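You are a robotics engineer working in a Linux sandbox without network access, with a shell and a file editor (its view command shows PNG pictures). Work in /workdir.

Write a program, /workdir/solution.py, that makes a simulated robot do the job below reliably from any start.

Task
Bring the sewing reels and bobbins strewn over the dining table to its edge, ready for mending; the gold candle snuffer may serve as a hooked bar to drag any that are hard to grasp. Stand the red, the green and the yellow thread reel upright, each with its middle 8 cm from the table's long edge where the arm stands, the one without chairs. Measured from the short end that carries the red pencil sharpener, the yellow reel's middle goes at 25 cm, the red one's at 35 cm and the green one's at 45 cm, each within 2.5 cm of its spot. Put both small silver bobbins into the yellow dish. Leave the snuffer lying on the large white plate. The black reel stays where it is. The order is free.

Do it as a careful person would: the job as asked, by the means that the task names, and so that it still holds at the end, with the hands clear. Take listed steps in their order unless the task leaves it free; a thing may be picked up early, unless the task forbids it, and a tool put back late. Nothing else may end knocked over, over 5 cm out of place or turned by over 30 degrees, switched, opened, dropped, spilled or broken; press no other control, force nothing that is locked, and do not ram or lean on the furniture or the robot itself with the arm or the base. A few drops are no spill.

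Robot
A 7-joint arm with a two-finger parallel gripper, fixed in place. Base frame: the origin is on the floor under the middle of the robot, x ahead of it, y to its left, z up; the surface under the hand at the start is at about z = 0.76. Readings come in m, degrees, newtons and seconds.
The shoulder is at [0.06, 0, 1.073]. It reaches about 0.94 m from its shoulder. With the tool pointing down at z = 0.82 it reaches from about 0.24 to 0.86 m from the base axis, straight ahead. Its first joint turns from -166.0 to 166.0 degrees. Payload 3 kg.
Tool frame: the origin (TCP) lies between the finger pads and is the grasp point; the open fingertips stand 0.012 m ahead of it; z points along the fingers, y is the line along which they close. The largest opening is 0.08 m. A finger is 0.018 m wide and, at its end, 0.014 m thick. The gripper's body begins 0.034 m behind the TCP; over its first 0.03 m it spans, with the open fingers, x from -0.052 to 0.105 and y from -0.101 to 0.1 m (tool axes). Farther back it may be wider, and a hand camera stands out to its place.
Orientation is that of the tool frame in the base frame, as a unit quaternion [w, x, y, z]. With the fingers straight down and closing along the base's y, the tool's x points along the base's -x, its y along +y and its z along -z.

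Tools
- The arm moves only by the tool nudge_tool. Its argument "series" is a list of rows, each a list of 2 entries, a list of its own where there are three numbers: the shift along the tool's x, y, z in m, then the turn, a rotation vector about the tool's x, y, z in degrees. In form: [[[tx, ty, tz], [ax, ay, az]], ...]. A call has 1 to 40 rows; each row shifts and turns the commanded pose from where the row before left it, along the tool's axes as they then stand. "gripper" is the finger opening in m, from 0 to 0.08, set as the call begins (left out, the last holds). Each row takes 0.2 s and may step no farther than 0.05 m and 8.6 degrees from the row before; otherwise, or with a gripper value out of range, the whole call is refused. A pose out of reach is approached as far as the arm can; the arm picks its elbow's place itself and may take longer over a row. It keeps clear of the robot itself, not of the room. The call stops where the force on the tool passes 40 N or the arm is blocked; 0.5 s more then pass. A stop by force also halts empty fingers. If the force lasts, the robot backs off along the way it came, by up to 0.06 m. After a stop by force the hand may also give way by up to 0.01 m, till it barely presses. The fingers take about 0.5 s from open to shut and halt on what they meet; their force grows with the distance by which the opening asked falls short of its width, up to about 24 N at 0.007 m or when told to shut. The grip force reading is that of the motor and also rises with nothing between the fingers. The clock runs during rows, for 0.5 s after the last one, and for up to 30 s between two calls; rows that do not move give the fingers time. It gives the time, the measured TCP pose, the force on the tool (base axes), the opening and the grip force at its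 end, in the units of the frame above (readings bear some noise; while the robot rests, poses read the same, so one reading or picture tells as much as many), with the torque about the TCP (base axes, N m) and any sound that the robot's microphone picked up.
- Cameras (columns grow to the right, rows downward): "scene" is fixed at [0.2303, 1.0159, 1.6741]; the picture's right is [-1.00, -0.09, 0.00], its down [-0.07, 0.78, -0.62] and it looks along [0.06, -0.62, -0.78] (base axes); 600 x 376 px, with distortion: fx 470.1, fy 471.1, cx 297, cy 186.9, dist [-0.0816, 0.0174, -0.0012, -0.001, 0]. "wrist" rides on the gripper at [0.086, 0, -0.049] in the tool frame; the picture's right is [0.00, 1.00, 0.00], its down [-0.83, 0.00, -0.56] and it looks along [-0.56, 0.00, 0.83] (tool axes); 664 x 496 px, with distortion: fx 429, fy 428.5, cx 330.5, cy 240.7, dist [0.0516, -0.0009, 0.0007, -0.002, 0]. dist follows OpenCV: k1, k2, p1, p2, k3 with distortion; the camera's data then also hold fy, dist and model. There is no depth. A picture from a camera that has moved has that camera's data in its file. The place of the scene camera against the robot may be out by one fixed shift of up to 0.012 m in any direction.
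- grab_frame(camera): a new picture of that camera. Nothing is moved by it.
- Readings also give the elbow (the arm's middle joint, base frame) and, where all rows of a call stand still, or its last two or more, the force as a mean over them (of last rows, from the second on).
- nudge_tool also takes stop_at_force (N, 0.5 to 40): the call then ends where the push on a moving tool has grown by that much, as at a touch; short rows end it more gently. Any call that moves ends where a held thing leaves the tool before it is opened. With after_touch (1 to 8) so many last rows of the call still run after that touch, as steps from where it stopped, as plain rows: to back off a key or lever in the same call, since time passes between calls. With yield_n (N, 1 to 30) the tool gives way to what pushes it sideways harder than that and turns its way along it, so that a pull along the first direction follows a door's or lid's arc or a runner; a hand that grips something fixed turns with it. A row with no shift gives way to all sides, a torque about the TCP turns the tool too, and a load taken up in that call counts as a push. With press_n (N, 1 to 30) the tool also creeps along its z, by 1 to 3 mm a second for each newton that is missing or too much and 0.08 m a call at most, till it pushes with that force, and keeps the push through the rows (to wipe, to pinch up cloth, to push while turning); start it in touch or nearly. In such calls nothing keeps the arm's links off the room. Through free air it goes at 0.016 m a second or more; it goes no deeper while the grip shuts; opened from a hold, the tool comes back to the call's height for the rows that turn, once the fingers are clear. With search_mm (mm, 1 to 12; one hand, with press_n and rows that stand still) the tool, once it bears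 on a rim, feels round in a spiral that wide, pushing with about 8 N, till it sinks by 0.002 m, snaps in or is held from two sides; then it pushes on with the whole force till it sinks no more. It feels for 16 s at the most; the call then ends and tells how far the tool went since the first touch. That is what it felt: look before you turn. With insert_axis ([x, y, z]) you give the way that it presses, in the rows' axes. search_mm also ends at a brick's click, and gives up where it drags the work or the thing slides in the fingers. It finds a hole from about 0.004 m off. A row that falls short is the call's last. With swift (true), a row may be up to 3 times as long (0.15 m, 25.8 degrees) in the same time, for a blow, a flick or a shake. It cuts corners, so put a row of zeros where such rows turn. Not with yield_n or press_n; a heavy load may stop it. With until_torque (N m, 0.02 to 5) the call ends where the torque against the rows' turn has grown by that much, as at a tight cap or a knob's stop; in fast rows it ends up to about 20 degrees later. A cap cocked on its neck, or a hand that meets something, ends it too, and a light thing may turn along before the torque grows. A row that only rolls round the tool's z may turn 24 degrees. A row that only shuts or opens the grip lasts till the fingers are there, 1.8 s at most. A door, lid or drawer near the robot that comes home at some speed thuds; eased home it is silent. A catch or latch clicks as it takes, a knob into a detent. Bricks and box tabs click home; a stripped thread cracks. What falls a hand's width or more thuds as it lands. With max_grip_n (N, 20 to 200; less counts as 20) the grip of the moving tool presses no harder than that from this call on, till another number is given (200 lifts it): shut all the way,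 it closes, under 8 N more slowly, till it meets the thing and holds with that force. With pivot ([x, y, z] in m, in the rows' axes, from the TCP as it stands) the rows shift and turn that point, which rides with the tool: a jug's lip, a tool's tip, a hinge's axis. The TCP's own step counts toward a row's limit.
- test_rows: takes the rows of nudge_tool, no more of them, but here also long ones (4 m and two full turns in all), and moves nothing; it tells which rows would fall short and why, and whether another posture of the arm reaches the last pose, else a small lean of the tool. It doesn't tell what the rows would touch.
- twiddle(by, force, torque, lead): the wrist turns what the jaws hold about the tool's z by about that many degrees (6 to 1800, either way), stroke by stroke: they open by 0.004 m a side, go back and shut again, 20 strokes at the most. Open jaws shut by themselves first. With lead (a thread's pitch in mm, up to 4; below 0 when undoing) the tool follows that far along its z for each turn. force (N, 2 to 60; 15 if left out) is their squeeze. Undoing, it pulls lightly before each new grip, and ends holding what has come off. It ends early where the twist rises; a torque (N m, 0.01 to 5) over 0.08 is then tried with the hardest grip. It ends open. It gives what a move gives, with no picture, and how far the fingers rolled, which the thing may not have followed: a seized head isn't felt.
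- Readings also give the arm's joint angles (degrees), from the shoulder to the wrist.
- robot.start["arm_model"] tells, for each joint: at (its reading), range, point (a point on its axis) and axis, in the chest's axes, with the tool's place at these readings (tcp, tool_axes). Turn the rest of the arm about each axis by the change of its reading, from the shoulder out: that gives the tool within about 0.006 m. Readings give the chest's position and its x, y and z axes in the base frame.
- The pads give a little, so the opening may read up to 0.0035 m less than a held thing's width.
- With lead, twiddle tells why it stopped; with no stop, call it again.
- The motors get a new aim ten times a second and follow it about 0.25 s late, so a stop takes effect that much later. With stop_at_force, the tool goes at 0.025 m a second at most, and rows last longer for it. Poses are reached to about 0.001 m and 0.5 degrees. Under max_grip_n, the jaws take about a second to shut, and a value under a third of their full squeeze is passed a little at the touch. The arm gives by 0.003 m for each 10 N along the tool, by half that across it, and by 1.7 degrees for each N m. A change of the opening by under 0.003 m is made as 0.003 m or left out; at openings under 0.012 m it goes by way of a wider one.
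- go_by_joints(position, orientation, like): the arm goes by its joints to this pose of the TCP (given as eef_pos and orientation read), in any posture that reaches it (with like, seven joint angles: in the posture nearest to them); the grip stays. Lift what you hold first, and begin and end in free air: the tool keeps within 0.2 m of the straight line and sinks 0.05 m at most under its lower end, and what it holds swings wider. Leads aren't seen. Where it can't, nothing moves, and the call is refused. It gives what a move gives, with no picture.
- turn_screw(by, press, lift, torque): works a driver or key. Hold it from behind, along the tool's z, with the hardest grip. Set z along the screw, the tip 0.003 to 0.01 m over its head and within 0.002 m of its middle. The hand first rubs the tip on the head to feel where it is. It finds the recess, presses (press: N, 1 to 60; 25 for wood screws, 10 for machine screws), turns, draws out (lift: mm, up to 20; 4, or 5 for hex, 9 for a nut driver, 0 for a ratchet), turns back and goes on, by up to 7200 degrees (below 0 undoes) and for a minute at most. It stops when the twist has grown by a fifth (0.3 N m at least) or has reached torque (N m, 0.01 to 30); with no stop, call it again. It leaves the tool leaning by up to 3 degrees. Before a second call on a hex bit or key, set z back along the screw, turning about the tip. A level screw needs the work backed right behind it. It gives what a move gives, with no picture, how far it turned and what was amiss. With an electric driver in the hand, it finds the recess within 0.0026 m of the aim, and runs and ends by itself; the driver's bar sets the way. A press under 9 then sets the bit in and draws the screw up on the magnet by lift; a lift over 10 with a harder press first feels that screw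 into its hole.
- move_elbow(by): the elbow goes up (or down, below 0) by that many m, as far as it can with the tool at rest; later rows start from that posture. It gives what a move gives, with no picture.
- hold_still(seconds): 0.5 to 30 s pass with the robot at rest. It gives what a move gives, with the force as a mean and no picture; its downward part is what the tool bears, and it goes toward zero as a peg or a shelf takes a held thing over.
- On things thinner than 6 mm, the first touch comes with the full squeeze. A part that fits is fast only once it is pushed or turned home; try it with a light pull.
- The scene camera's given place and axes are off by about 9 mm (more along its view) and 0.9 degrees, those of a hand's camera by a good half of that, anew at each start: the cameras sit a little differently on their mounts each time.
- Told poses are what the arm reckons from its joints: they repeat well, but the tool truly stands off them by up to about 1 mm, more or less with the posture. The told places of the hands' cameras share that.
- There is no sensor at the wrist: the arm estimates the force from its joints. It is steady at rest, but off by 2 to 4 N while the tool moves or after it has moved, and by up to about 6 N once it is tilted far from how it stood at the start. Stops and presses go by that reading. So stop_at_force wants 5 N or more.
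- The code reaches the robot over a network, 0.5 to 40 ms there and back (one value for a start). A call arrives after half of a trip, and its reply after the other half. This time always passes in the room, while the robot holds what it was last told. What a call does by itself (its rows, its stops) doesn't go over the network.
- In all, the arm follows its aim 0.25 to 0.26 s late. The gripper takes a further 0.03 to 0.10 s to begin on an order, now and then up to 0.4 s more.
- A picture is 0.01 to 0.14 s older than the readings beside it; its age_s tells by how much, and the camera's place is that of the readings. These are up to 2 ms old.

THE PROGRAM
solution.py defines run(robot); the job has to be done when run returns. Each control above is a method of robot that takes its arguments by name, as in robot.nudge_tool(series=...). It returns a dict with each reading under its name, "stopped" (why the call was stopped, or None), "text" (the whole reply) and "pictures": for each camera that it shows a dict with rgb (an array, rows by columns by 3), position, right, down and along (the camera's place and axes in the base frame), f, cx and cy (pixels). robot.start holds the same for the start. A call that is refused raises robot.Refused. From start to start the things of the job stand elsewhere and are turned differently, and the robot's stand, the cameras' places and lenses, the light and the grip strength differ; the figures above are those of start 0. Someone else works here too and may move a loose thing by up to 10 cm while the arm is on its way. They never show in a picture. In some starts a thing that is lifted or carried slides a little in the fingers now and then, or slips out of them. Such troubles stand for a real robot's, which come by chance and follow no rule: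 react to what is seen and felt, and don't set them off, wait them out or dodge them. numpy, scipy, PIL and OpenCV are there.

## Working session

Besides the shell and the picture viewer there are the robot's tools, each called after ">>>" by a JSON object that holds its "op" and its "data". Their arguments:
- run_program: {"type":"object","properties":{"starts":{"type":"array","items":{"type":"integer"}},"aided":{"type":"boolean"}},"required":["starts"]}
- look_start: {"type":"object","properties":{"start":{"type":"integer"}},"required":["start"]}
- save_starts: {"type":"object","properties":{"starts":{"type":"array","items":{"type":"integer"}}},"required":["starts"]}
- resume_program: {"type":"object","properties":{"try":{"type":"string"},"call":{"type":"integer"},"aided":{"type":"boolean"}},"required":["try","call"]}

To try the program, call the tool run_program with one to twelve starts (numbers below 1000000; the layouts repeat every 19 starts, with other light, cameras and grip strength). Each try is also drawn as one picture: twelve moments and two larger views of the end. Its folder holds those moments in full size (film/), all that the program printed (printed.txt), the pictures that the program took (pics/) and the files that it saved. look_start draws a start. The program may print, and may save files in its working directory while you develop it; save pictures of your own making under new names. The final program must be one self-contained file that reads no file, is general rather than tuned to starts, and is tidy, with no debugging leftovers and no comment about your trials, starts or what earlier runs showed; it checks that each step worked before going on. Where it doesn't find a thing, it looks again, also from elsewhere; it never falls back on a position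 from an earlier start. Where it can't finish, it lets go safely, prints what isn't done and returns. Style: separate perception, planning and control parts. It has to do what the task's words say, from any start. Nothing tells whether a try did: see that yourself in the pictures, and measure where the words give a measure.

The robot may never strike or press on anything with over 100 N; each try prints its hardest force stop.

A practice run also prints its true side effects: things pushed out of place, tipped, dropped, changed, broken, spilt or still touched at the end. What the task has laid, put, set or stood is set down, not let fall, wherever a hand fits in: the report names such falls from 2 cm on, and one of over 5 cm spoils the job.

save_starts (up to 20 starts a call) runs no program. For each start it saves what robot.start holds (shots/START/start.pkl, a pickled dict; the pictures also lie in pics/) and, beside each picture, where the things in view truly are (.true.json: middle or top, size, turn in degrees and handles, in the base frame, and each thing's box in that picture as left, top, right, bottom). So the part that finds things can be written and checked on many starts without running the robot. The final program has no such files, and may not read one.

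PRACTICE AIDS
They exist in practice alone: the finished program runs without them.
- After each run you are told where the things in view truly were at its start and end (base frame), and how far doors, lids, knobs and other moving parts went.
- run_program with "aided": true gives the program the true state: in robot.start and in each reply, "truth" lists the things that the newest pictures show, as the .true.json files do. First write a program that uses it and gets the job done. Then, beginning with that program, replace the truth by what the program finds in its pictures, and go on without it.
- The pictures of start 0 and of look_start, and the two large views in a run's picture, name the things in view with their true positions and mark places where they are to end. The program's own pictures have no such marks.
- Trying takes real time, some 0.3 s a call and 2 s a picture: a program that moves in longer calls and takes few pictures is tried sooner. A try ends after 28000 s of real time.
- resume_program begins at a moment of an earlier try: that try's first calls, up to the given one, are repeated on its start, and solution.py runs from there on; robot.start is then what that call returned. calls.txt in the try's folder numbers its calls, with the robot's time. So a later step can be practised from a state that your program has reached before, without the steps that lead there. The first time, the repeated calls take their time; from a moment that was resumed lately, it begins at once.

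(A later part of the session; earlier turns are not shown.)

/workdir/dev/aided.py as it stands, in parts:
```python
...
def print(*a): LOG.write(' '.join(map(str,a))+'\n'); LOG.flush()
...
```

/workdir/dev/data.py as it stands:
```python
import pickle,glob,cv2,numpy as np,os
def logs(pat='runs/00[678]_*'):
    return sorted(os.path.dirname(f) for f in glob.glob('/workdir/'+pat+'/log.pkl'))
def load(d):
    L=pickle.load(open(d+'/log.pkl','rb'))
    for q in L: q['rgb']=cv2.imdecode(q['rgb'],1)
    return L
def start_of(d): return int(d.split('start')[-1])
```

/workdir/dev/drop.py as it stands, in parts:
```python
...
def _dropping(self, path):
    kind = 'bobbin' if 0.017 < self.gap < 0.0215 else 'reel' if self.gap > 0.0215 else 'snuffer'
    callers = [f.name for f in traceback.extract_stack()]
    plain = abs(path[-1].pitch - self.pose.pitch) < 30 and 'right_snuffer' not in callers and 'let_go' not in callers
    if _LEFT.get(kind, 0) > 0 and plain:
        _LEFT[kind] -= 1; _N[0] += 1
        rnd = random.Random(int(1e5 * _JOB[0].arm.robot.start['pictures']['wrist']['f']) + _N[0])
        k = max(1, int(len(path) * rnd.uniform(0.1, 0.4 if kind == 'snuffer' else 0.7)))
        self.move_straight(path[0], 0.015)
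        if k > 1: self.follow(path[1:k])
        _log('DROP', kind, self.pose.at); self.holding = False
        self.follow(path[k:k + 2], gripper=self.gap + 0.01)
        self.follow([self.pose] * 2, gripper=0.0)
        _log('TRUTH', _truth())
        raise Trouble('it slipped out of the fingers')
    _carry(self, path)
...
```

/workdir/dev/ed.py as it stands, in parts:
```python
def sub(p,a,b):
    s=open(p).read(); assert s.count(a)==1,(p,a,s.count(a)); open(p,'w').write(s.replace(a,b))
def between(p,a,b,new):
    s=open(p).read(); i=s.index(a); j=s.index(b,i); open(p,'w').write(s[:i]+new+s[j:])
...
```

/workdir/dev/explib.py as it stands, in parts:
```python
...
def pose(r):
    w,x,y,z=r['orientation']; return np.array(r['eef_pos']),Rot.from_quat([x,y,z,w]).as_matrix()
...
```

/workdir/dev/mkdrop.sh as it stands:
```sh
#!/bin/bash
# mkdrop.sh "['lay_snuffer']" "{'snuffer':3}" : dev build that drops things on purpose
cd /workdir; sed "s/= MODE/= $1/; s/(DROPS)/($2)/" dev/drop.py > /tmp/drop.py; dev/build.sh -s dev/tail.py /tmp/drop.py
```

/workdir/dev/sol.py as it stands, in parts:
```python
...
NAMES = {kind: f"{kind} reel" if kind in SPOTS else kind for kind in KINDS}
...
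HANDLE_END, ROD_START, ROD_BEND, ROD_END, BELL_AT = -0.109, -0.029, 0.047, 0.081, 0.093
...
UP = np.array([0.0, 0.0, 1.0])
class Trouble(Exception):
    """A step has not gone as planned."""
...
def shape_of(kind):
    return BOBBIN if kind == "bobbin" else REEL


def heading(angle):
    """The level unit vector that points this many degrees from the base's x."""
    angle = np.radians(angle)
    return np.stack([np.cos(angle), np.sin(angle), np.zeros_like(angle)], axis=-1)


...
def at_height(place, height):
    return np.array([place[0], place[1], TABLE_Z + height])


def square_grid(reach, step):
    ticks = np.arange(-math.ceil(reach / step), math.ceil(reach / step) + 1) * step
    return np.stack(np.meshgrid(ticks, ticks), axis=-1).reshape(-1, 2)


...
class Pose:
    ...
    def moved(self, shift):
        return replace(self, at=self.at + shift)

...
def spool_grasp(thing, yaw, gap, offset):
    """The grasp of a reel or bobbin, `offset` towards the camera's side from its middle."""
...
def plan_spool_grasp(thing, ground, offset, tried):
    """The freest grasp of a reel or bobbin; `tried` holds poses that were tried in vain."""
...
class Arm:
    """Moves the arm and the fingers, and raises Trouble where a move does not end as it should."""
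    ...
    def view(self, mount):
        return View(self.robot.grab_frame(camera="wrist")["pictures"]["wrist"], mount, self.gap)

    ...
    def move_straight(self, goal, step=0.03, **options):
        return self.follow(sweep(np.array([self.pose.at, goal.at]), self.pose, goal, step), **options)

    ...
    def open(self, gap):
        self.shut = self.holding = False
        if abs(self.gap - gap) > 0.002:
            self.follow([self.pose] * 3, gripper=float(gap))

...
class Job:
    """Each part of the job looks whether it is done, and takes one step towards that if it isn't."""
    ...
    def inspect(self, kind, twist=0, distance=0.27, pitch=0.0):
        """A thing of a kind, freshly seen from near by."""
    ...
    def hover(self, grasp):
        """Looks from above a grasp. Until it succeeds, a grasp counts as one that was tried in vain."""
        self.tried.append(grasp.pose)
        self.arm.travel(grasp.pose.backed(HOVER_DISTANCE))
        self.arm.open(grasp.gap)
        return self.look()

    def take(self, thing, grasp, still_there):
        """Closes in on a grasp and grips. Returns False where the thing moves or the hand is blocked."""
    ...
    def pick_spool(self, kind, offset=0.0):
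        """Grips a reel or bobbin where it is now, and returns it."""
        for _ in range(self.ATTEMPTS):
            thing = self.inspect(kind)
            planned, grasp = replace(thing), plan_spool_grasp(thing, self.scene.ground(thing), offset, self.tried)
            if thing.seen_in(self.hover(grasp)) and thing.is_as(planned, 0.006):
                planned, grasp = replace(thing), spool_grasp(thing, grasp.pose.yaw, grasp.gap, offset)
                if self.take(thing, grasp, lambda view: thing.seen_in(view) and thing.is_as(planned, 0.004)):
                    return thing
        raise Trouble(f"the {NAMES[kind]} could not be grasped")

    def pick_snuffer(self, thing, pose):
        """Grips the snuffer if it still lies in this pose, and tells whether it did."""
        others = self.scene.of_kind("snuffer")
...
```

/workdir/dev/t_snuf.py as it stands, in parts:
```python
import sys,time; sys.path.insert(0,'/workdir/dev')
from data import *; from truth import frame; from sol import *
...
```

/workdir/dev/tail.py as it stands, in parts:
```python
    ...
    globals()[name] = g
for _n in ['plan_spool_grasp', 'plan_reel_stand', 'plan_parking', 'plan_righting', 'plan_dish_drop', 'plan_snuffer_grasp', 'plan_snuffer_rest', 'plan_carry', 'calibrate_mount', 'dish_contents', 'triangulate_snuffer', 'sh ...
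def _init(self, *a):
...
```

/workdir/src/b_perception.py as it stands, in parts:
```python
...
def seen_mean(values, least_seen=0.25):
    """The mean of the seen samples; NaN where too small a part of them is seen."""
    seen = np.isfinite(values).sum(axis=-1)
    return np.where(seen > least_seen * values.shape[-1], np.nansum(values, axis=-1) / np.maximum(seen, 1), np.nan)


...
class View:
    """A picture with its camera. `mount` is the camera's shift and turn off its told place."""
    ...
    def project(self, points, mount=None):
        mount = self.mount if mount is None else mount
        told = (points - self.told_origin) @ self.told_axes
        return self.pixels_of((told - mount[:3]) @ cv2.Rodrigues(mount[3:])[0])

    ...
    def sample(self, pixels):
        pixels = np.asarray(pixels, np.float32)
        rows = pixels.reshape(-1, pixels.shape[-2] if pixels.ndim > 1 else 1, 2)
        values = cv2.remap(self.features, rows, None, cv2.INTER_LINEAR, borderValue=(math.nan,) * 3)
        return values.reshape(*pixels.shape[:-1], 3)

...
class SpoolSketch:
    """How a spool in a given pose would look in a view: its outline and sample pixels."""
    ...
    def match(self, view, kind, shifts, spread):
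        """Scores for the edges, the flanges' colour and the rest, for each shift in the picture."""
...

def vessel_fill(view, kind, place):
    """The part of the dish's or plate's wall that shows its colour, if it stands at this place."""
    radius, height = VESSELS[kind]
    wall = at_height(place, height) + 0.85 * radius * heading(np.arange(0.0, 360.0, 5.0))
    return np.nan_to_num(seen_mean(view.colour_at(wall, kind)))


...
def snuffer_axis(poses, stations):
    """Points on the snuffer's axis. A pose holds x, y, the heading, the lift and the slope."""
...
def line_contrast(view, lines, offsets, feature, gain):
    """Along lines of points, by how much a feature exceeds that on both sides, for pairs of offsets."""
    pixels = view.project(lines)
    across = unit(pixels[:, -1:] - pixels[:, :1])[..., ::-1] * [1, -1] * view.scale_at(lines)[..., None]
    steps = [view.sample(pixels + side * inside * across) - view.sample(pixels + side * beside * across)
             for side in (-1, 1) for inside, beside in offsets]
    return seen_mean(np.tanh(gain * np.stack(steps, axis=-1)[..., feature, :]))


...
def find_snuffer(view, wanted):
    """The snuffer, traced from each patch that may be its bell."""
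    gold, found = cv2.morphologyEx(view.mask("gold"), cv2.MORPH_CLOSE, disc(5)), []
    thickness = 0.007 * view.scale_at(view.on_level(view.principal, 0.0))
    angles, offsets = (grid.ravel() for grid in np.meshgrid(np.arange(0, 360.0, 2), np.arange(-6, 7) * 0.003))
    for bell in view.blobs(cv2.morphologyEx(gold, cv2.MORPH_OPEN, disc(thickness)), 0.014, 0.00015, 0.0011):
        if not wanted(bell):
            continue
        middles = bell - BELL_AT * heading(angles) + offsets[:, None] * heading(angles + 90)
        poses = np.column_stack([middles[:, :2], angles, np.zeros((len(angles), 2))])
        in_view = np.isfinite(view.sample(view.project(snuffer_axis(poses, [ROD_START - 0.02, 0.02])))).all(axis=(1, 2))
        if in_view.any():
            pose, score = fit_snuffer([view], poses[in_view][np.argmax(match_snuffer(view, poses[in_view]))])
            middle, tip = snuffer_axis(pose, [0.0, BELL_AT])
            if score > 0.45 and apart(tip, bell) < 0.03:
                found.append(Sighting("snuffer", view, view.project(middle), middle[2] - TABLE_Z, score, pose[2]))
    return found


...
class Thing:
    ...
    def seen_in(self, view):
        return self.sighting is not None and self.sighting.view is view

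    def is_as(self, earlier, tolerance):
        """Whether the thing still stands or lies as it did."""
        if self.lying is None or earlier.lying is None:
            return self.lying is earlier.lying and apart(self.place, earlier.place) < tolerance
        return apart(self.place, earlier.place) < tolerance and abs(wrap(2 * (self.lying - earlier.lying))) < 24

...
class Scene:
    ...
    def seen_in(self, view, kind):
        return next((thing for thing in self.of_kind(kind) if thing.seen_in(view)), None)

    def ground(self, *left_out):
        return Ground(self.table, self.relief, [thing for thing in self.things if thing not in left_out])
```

View /tmp/a.png

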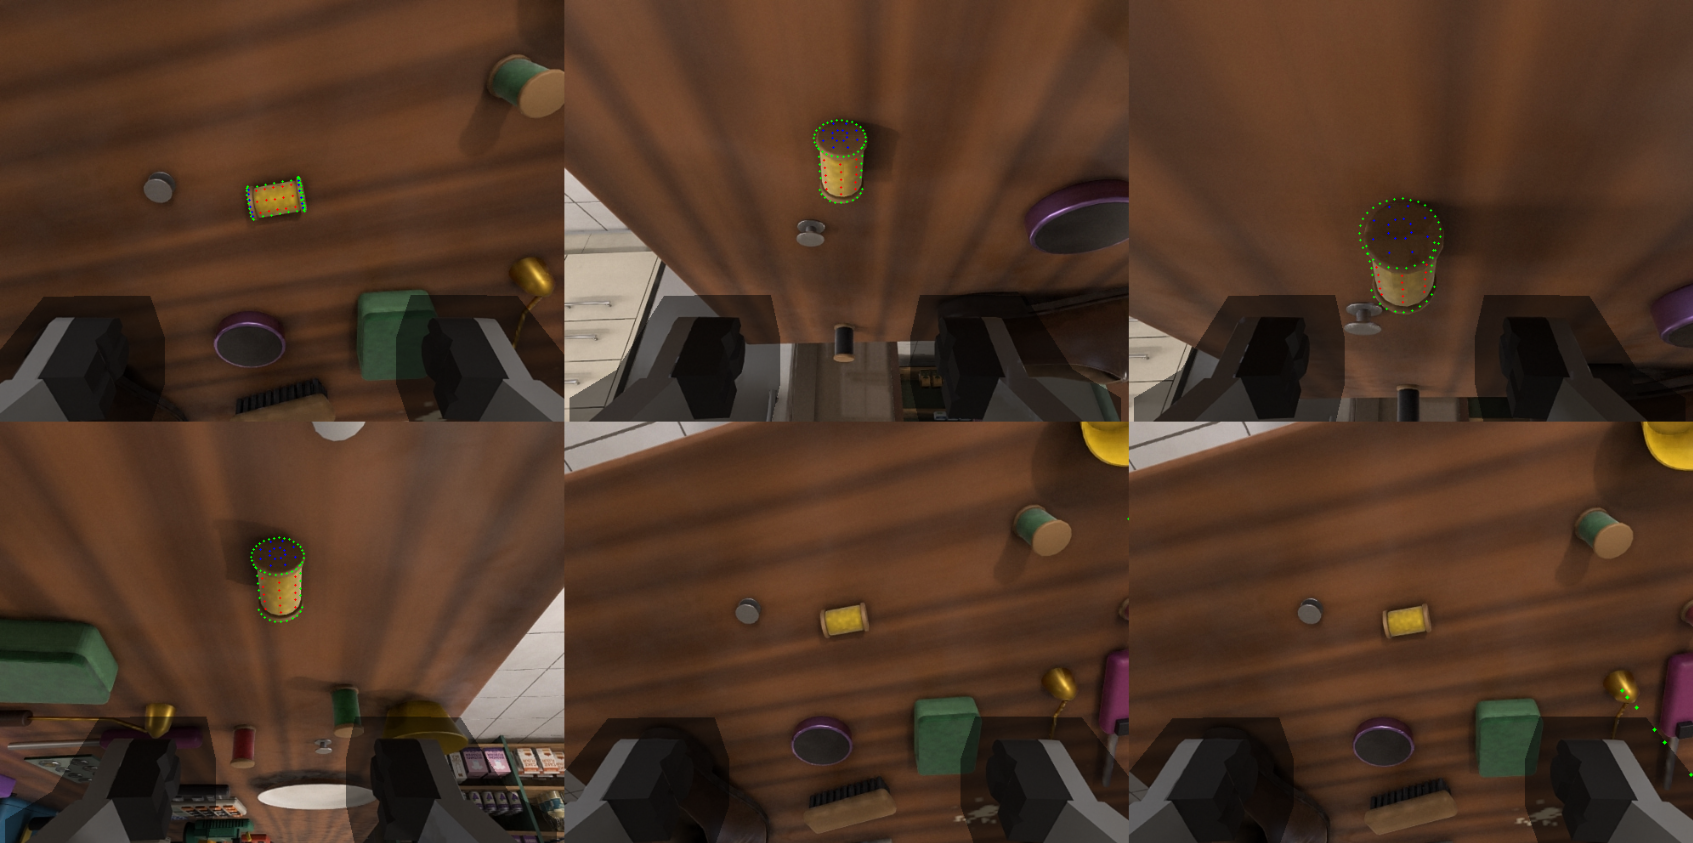

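```bash
cd /workdir && python3 - <<'EOF'
import sys; sys.path.insert(0,'/workdir/dev')
from ed import *
sub(B,'def vessel_fill','''def shows_spool_at(view, thing):
    """Whether the view shows a known reel or bobbin where it was, even if its flanges are in shade."""
    sketch = SpoolSketch(view, shape_of(thing.kind), thing.place, thing.lying)
    shifts = square_grid(0.003, 0.0005) * sketch.scale
    edges, _, rest = sketch.match(view, thing.kind, shifts, max(1.3, 0.001 * sketch.scale))
    return np.minimum(edges, rest).max() > 0.55


def vessel_fill''')
sub(B,'''    steps = [view.sample(pixels + side * inside * across) - view.sample(pixels + side * beside * across)
             for side in (-1, 1) for inside, beside in offsets]
    return seen_mean(np.tanh(gain * np.stack(steps, axis=-1)[..., feature, :]))
''','''    sides = np.array([across, -across])
    steps = [view.sample(pixels + inside * sides) - view.sample(pixels + beside * sides) for inside, beside in offsets]
    return seen_mean(np.stack([np.tanh(gain * step[..., feature]).mean(axis=0) for step in steps], axis=-1))
''')
sub(B,'''        in_view = np.isfinite(view.sample(view.project(snuffer_axis(poses, [ROD_START - 0.02, 0.02])))).all(axis=(1, 2))
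''','''        middle_part = snuffer_axis(poses, np.linspace(ROD_START - 0.02, ROD_BEND, 8))
        in_view = np.isfinite(view.sample(view.project(middle_part))).all(axis=(1, 2))
''')
between(E,'''        """Grips a reel or bobbin where it is now''','''        raise Trouble(f"the {NAMES[kind]} could not be grasped")''','''        """Grips a reel or bobbin where it is now, and returns it."""
        def still_there(view, tolerance=0.004):
            return thing.is_as(planned, tolerance) if thing.seen_in(view) else shows_spool_at(view, planned)

        for _ in range(self.ATTEMPTS):
            thing = self.inspect(kind)
            planned, grasp = replace(thing), plan_spool_grasp(thing, self.scene.ground(thing), offset, self.tried)
            if still_there(self.hover(grasp), 0.006):
                planned, grasp = replace(thing), spool_grasp(thing, grasp.pose.yaw, grasp.gap, offset)
                if self.take(thing, grasp, still_there):
                    return thing
''')
s=open('dev/drop.py').read()
s+='''Job.ROUNDS, Job.STEPS, Job.ATTEMPTS = 1, 14, 4
_view0 = Arm.view
def _limited(self, mount):
    if len(_PICS) > 110: raise RuntimeError('picture budget of the drop test used up')
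    return _view0(self, mount)
Arm.view = _limited
'''
s=s.replace("rnd.uniform(0.1, 0.4 if kind == 'snuffer' else 0.7)))","rnd.uniform(0.1, 0.4 if kind == 'snuffer' else 0.7))) + 1").replace("self.move_straight(path[0], 0.015)\n","path = [p.moved(0.015 * (kind == 'reel') * UP) for p in path]; self.move_straight(path[0], 0.015)\n")
open('dev/drop.py','w').write(s)
sub('dev/tail.py',"'snuffer_side',","'snuffer_side', 'shows_spool_at',")
EOF
dev/mkdrop.sh "['stand_reels']" "{'reel':3}"; python3 dev/t_snuf.py | grep -E "tri|false|miss|check|survey"
python3 - <<'EOF'
import sys; sys.path.insert(0,'/workdir/dev')
from data import *; from sol import *
d='/workdir/runs/013_start6'; L=load(d); S=pickle.load(open(d+'/state.pkl','rb'))
def sc(V,k,p,l):
    sk=SpoolSketch(V,shape_of(k),at_height(p,0),l); e,_,r=sk.match(V,k,square_grid(.003,.0005)*sk.scale,max(1.3,.001*sk.scale)); return round(float(np.minimum(e,r).max()),2)
for i,k,p,l in [(i,'yellow',(.551,.259),130.) for i in (18,19,21,25)]+[(15,'yellow',(.494,.288),None),(15,'bobbin',(.525,.23),None)]:
    V=View(L[i],S['mount'],L[i]['gap']); print(i,k,sc(V,k,p,l),[[sc(V,k,np.array(p)+r*heading(130.+a)[:2],l) for a in (0,90,180,270)] for r in (.007,.015)])
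print([[round(s.score,2) for s in find_snuffer(View(L[i],S['mount'],L[i]['gap']),lambda p:True)] for i in (34,51,68,74)])
EOF
cat > dev/show.sh <<'EOF'
#!/bin/bash
# show.sh <run prefix> : the events of the tries, without routine lines
for d in /workdir/runs/$1*; do echo $d; sed -n '/_grasp/,$p' $d/dbg.txt | grep -v "plan_carry\| pic \|nudge_tool  z\|True\|slipped.*_dropping\| table \|go_by_joints  z" | cut -c1-${2:-150} | head -${3:-45}; done
EOF
chmod +x dev/show.sh
```

```text
('check', 'hover snuffer') 19 score [0.72 0.88 0.96] err [[-10.0, 1.2, 7.6], [-0.3, 0.3, 1.6], [-0.9, 0.0, 1.2]]
('check', 'near snuffer') 19 score [0.73 0.88 0.96] err [[-5.2, 4.8, 14.8], [-0.5, 0.5, 1.9], [-1.9, 0.0, 1.2]]
('false', 'final') 3 [('start14', 53, 0.75), ('_start2', 53, 0.75), ('_start4', 53, 0.63)]
('false', 'hover snuffer') 1 [('start17', 45, 0.62)]
('false', 'placed snuffer') 1 [('start11', 54, 0.75)]
('false', 'survey') 7 [('_start5', 2, 0.75), ('start11', 8, 0.75), ('_start6', 8, 0.54), ('_start6', 9, 0.75), ('_start7', 1, 0.6), ('_start8', 4, 0.71), ('_start8', 5, 0.46)]
('hit', 'survey') 39 score [0.45 0.65 0.85] err [[-4.0, 2.5, 8.5], [-3.0, 0.2, 3.3], [-2.8, 0.0, 4.2]]
('miss', 'hover snuffer') 1 [('start17', 45, 0.81)]
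('miss', 'near snuffer') 1 [('start17', 46, 0.73)]
('miss', 'trifinal') 1 [('_start8', 52, 0)]
('tri', 'final') 4 score [0.74 0.79 0.86] err [[-4.1, 1.2, 3.2], [-2.3, 0.2, 0.9], [-0.2, 0.0, 0.5], [0.0, 16.7, 18.0], [-8.6, -4.5, 0.0]]
('tri', 'snuffer view') 19 score [0.69 0.82 0.87] err [[-2.1, 0.0, 2.8], [-0.7, 0.3, 1.6], [-0.7, -0.1, 0.7], [0.0, 0.0, 0.0], [0.0, 0.0, 0.0]]
18 yellow 0.8 [[0.61, 0.43, 0.79, 0.51], [0.41, 0.24, 0.49, 0.36]]
19 yellow 0.73 [[0.61, 0.38, 0.75, 0.46], [0.47, 0.27, 0.52, 0.31]]
21 yellow 0.84 [[0.55, 0.53, 0.75, 0.51], [0.49, 0.26, 0.51, 0.31]]
25 yellow 0.74 [[0.64, 0.41, 0.75, 0.46], [0.49, 0.27, 0.52, 0.32]]
15 yellow 0.86 [[0.39, 0.43, 0.38, 0.68], [0.23, 0.2, 0.21, 0.29]]
15 bobbin 0.93 [[0.55, 0.31, 0.33, 0.63], [0.26, 0.26, 0.2, 0.23]]
[[0.6], [0.6, 0.75], [0.75], [0.55]]
```

>>> {"op": "run_program", "data": {"starts": [6,15], "aided": true}}

```text
start 6: the program ran to its end; ended at 213 s after 169 calls; force stops 0; side effects: reel yellow tipped; picture: runs/014_start6/film.png
truly, at the start (base frame, m): reel of thread middle [0.494, 0.288, 0.78], turned 4.0 degrees; front of the dining table top [0.148, 0.628, 0.76], turned -47.0 degrees; reel of thread middle [0.425, 0.485, 0.78], turned 101.0 degrees; reel of thread middle [0.408, 0.347, 0.78], turned 128.0 degrees; bobbin middle [0.325, 0.463, 0.766], turned -103.0 degrees; sweet dish middle [0.317, 0.337, 0.778], turned -50.0 degrees; bobbin middle [0.525, 0.23, 0.766], turned 166.0 degrees; candle snuffer middle [0.596, 0.549, 0.774], turned -142.0 degrees; side plate middle [0.177, 0.636, 0.77], turned -121.0 degrees
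truly, at the end (base frame, m): reel of thread middle [0.593, 0.084, 0.78], turned 174.0 degrees; front of the dining table top [0.148, 0.628, 0.76], turned -47.0 degrees; reel of thread middle [0.523, 0.157, 0.78], turned 66.0 degrees; reel of thread middle [0.456, 0.23, 0.78], turned 113.0 degrees; bobbin middle [0.325, 0.463, 0.766], turned -103.0 degrees; sweet dish middle [0.317, 0.337, 0.778], turned -50.0 degrees; bobbin middle [0.525, 0.23, 0.766], turned 166.0 degrees; candle snuffer middle [0.596, 0.549, 0.774], turned -142.0 degrees; side plate middle [0.177, 0.636, 0.77], turned -121.0 degrees; sponge middle [0.638, 0.43, 0.776]; tin of shoe polish middle [0.719, 0.315, 0.768], turned -47.0 degrees; long lighter middle [0.541, 0.587, 0.77], turned 43.0 degrees; long lighter button middle [0.529, 0.575, 0.784], slid to -0.0 (shut 0.0, open 0.005); reel of thread middle [0.76, 0.009, 0.78], turned -47.0 degrees
truly, parts that move: tv remote channel down key slides from 0 (shut) to 2 (open) mm: -0 at the start, -0 to -0 on the way, -0 at the end; tv remote three key slides from 0 (shut) to 2 (open) mm: -0 at the start, -0 to -0 on the way, -0 at the end; tv remote two key slides from 0 (shut) to 2 (open) mm: -0 at the start, -0 to -0 on the way, -0 at the end; tv remote one key slides from 0 (shut) to 2 (open) mm: -0 at the start, -0 to -0 on the way, -0 at the end; calculator equals key slides from 0 (shut) to 2 (open) mm: -0 at the start, -0 to -0 on the way, -0 at the end; calculator back key slides from 0 (shut) to 2 (open) mm: -0 at the start, -0 to -0 on the way, -0 at the end; calculator zero key slides from 0 (shut) to 2 (open) mm: -0 at the start, -0 to -0 on the way, -0 at the end; calculator clear key slides from 0 (shut) to 2 (open) mm: -0 at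 the start, -0 to -0 on the way, -0 at the end
Done: the reels stand on their spots, the bobbins are in the dish, the snuffer is on the plate.

start 15: the program ran to its end; ended at 219 s after 171 calls; force stops 0; side effects: reel yellow tipped; picture: runs/014_start15/film.png
truly, at the start (base frame, m): reel of thread middle [0.559, 0.285, 0.78], turned -90.0 degrees; front of the dining table top [0.144, 0.68, 0.76], turned -44.0 degrees; reel of thread middle [0.648, 0.34, 0.78], turned 96.0 degrees; reel of thread middle [0.421, 0.582, 0.78], turned 38.0 degrees; bobbin middle [0.365, 0.445, 0.766], turned 171.0 degrees; sweet dish middle [0.41, 0.365, 0.778], turned -157.0 degrees; bobbin middle [0.748, 0.159, 0.766], turned 138.0 degrees; candle snuffer middle [0.605, 0.611, 0.774], turned 46.0 degrees; side plate middle [0.149, 0.666, 0.77], turned -156.0 degrees; reel of thread middle [0.785, 0.091, 0.78], turned -44.0 degrees; tin of shoe polish middle [0.729, 0.394, 0.768], turned -44.0 degrees
truly, at the end (base frame, m): reel of thread middle [0.614, 0.158, 0.78], turned -149.0 degrees; front of the dining table top [0.144, 0.68, 0.76], turned -44.0 degrees; reel of thread middle [0.542, 0.227, 0.78], turned 91.0 degrees; reel of thread middle [0.47, 0.297, 0.78], turned 16.0 degrees; bobbin middle [0.365, 0.445, 0.766], turned 171.0 degrees; sweet dish middle [0.41, 0.365, 0.778], turned -157.0 degrees; bobbin middle [0.748, 0.159, 0.766], turned 138.0 degrees; candle snuffer middle [0.605, 0.611, 0.774], turned 46.0 degrees; side plate middle [0.149, 0.666, 0.77], turned -156.0 degrees; sponge middle [0.642, 0.505, 0.776]; tin of shoe polish middle [0.729, 0.394, 0.768], turned -44.0 degrees; long lighter middle [0.538, 0.657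, 0.77], turned 46.0 degrees; long lighter button middle [0.526, 0.645, 0.784], slid to -0.0 (shut 0.0, open 0.005)
truly, parts that move: tv remote channel down key slides from 0 (shut) to 2 (open) mm: -0 at the start, -0 to -0 on the way, -0 at the end; tv remote three key slides from 0 (shut) to 2 (open) mm: -0 at the start, -0 to -0 on the way, -0 at the end; tv remote two key slides from 0 (shut) to 2 (open) mm: -0 at the start, -0 to -0 on the way, -0 at the end; tv remote one key slides from 0 (shut) to 2 (open) mm: -0 at the start, -0 to -0 on the way, -0 at the end; calculator equals key slides from 0 (shut) to 2 (open) mm: -0 at the start, -0 to -0 on the way, -0 at the end; calculator back key slides from 0 (shut) to 2 (open) mm: -0 at the start, -0 to -0 on the way, -0 at the end; calculator zero key slides from 0 (shut) to 2 (open) mm: -0 at the start, -0 to -0 on the way, -0 at the end; calculator clear key slides from 0 (shut) to 2 (open) mm: -0 at the start, -0 to -0 on the way, -0 at the end
Done: the reels stand on their spots, the bobbins are in the dish, the snuffer is on the plate.
```

```bash
cd /workdir && dev/show.sh 014 130 36
```

```text
/workdir/runs/014_start15
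  56.4    plan_spool_grasp Grasp(Pose([0.559 0.285 0.788] yaw30 tw0 p0 r0 st0.492) gap0.052 s0.000) 0.0s
  65.7    plan_reel_stand Pose([0.614 0.157 0.788] yaw16 tw0 p0 r0 st0.493) 0.0s
  67.8 DROP reel [0.568 0.264 0.831]
  69.9 TRUTH reel o[0.569, 0.264, 0.78]@-93 reel o[0.648, 0.34, 0.78]@96 reel o[0.421, 0.582, 0.78]@38 bobbin[0.365, 0.445, 0.766]
  75.4    plan_spool_grasp Grasp(Pose([0.568 0.263 0.788] yaw27 tw0 p0 r0 st0.490) gap0.052 s0.000) 0.0s
  84.6    plan_reel_stand Pose([0.614 0.157 0.788] yaw16 tw0 p0 r0 st0.493) 0.0s
  86.7 DROP reel [0.577 0.242 0.831]
  88.8 TRUTH reel o[0.609, 0.193, 0.773]@-147 reel o[0.648, 0.34, 0.78]@96 reel o[0.421, 0.582, 0.78]@38 bobbin[0.365, 0.445, 0.76
  94.4    plan_spool_grasp Grasp(Pose([0.603 0.203 0.776] yaw300 tw-80 p-20 r0 st0.494) gap0.052 s0.000) 0.0s
 105.9    plan_righting Pose([0.564 0.183 0.794] yaw-10 tw-30 p56 r0 st0.643) 0.0s
 114.7       nudge_tool touch z0.7944 goal0.7861 gap 0.0242 j3 12.7
 123.8    plan_spool_grasp Grasp(Pose([0.572 0.186 0.788] yaw20 tw0 p0 r0 st0.463) gap0.052 s0.000) 0.0s
 133.0    plan_reel_stand Pose([0.614 0.157 0.788] yaw16 tw0 p0 r0 st0.493) 0.0s
 135.1 DROP reel [0.586 0.177 0.831]
 137.1 TRUTH reel o[0.587, 0.177, 0.78]@-149 reel o[0.648, 0.34, 0.78]@96 reel o[0.421, 0.582, 0.78]@38 bobbin[0.365, 0.445, 0.766
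 142.4    plan_spool_grasp Grasp(Pose([0.586 0.177 0.788] yaw19 tw0 p0 r0 st0.473) gap0.052 s0.000) 0.0s
 151.5    plan_reel_stand Pose([0.614 0.157 0.788] yaw16 tw0 p0 r0 st0.493) 0.0s
 156.0       nudge_tool touch z0.7871 goal0.7800 gap 0.0222 j3 0.5
 165.0    plan_spool_grasp Grasp(Pose([0.42  0.581 0.788] yaw58 tw0 p0 r0 st0.601) gap0.052 s0.000) 0.0s
 175.6    plan_reel_stand Pose([0.47  0.296 0.788] yaw36 tw0 p0 r0 st0.424) 0.0s
 183.9       nudge_tool touch z0.7873 goal0.7800 gap 0.0226 j3 -3.9
 192.2    plan_spool_grasp Grasp(Pose([0.647 0.34  0.788] yaw30 tw0 p0 r0 st0.595) gap0.052 s0.000) 0.0s
 201.6    plan_reel_stand Pose([0.542 0.227 0.788] yaw25 tw0 p0 r0 st0.451) 0.0s
 207.2       nudge_tool touch z0.7877 goal0.7800 gap 0.0228 j3 -0.8
 219.0 end dish[0.41  0.365]/2.5 bobbin[0.364 0.444]/2.5 snuffer[0.603 0.608]@46/2.2 plate[0.149 0.666]/2.5 bobbin[0.747 0.159]/2.
/workdir/runs/014_start6
  56.5    plan_spool_grasp Grasp(Pose([0.494 0.288 0.788] yaw34 tw0 p0 r0 st0.439) gap0.052 s0.000) 0.0s
  65.7    plan_reel_stand Pose([0.592 0.084 0.788] yaw9 tw0 p0 r0 st0.457) 0.0s
  68.0 DROP reel [0.559 0.261 0.831]
  70.1 TRUTH reel o[0.594, 0.26, 0.773]@-89 reel o[0.425, 0.485, 0.78]@101 reel o[0.408, 0.347, 0.78]@128 bobbin[0.325, 0.463, 0.7
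  75.4    plan_spool_grasp Grasp(Pose([0.583 0.26  0.776] yaw2 tw-24 p-20 r0 st0.454) gap0.052 s0.000) 0.0s
  85.5    plan_righting Pose([0.568 0.218 0.794] yaw-7 tw-30 p56 r0 st0.660) 0.1s
  92.8       nudge_tool touch z0.7945 goal0.7861 gap 0.0245 j3 10.0
 101.8    plan_spool_grasp Grasp(Pose([0.572 0.218 0.788] yaw23 tw0 p0 r0 st0.475) gap0.052 s0.000) 0.0s
 110.8    plan_reel_stand Pose([0.592 0.084 0.788] yaw9 tw0 p0 r0 st0.457) 0.0s
 113.1 DROP reel [0.579 0.173 0.831]
 115.1 TRUTH reel o[0.575, 0.168, 0.78]@154 reel o[0.425, 0.485, 0.78]@101 reel o[0.408, 0.347, 0.78]@128 bobbin[0.325, 0.463, 0.7
 120.5    plan_spool_grasp Grasp(Pose([0.574 0.168 0.788] yaw18 tw0 p0 r0 st0.459) gap0.052 s0.000) 0.0s
 129.4    plan_reel_stand Pose([0.592 0.084 0.788] yaw9 tw0 p0 r0 st0.457) 0.0s
 131.3 DROP reel [0.579 0.147 0.831]
 133.4 TRUTH reel o[0.584, 0.147, 0.78]@177 reel o[0.425, 0.485, 0.78]@101 reel o[0.408, 0.347, 0.78]@128 bobbin[0.325, 0.463, 0.7
 138.7    plan_spool_grasp Grasp(Pose([0.583 0.147 0.788] yaw16 tw0 p0 r0 st0.462) gap0.052 s0.000) 0.0s
 147.6    plan_reel_stand Pose([0.592 0.084 0.788] yaw9 tw0 p0 r0 st0.457) 0.0s
 152.2       nudge_tool touch z0.7879 goal0.7800 gap 0.0222 j3 -1.0
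 160.7    plan_spool_grasp Grasp(Pose([0.408 0.347 0.788] yaw45 tw0 p0 r0 st0.410) gap0.052 s0.000) 0.0s
 170.0    plan_reel_stand Pose([0.455 0.23  0.788] yaw30 tw0 p0 r0 st0.377) 0.0s
 175.3       nudge_tool touch z0.7874 goal0.7800 gap 0.0227 j3 -2.5
 183.8    plan_spool_grasp Grasp(Pose([0.425 0.485 0.788] yaw53 tw0 p0 r0 st0.524) gap0.052 s0.000) 0.0s
 194.2    plan_reel_stand Pose([0.524 0.157 0.788] yaw19 tw0 p0 r0 st0.409) 0.0s
 201.5       nudge_tool touch z0.7875 goal0.7800 gap 0.0224 j3 -8.6
 212.9 end dish[0.318 0.335]/2.5 bobbin[0.524 0.23 ]/2.5 bobbin[0.324 0.463]/2.5 snuffer[0.598 0.55 ]@218/2.5 plate[0.177 0.636]/2
```

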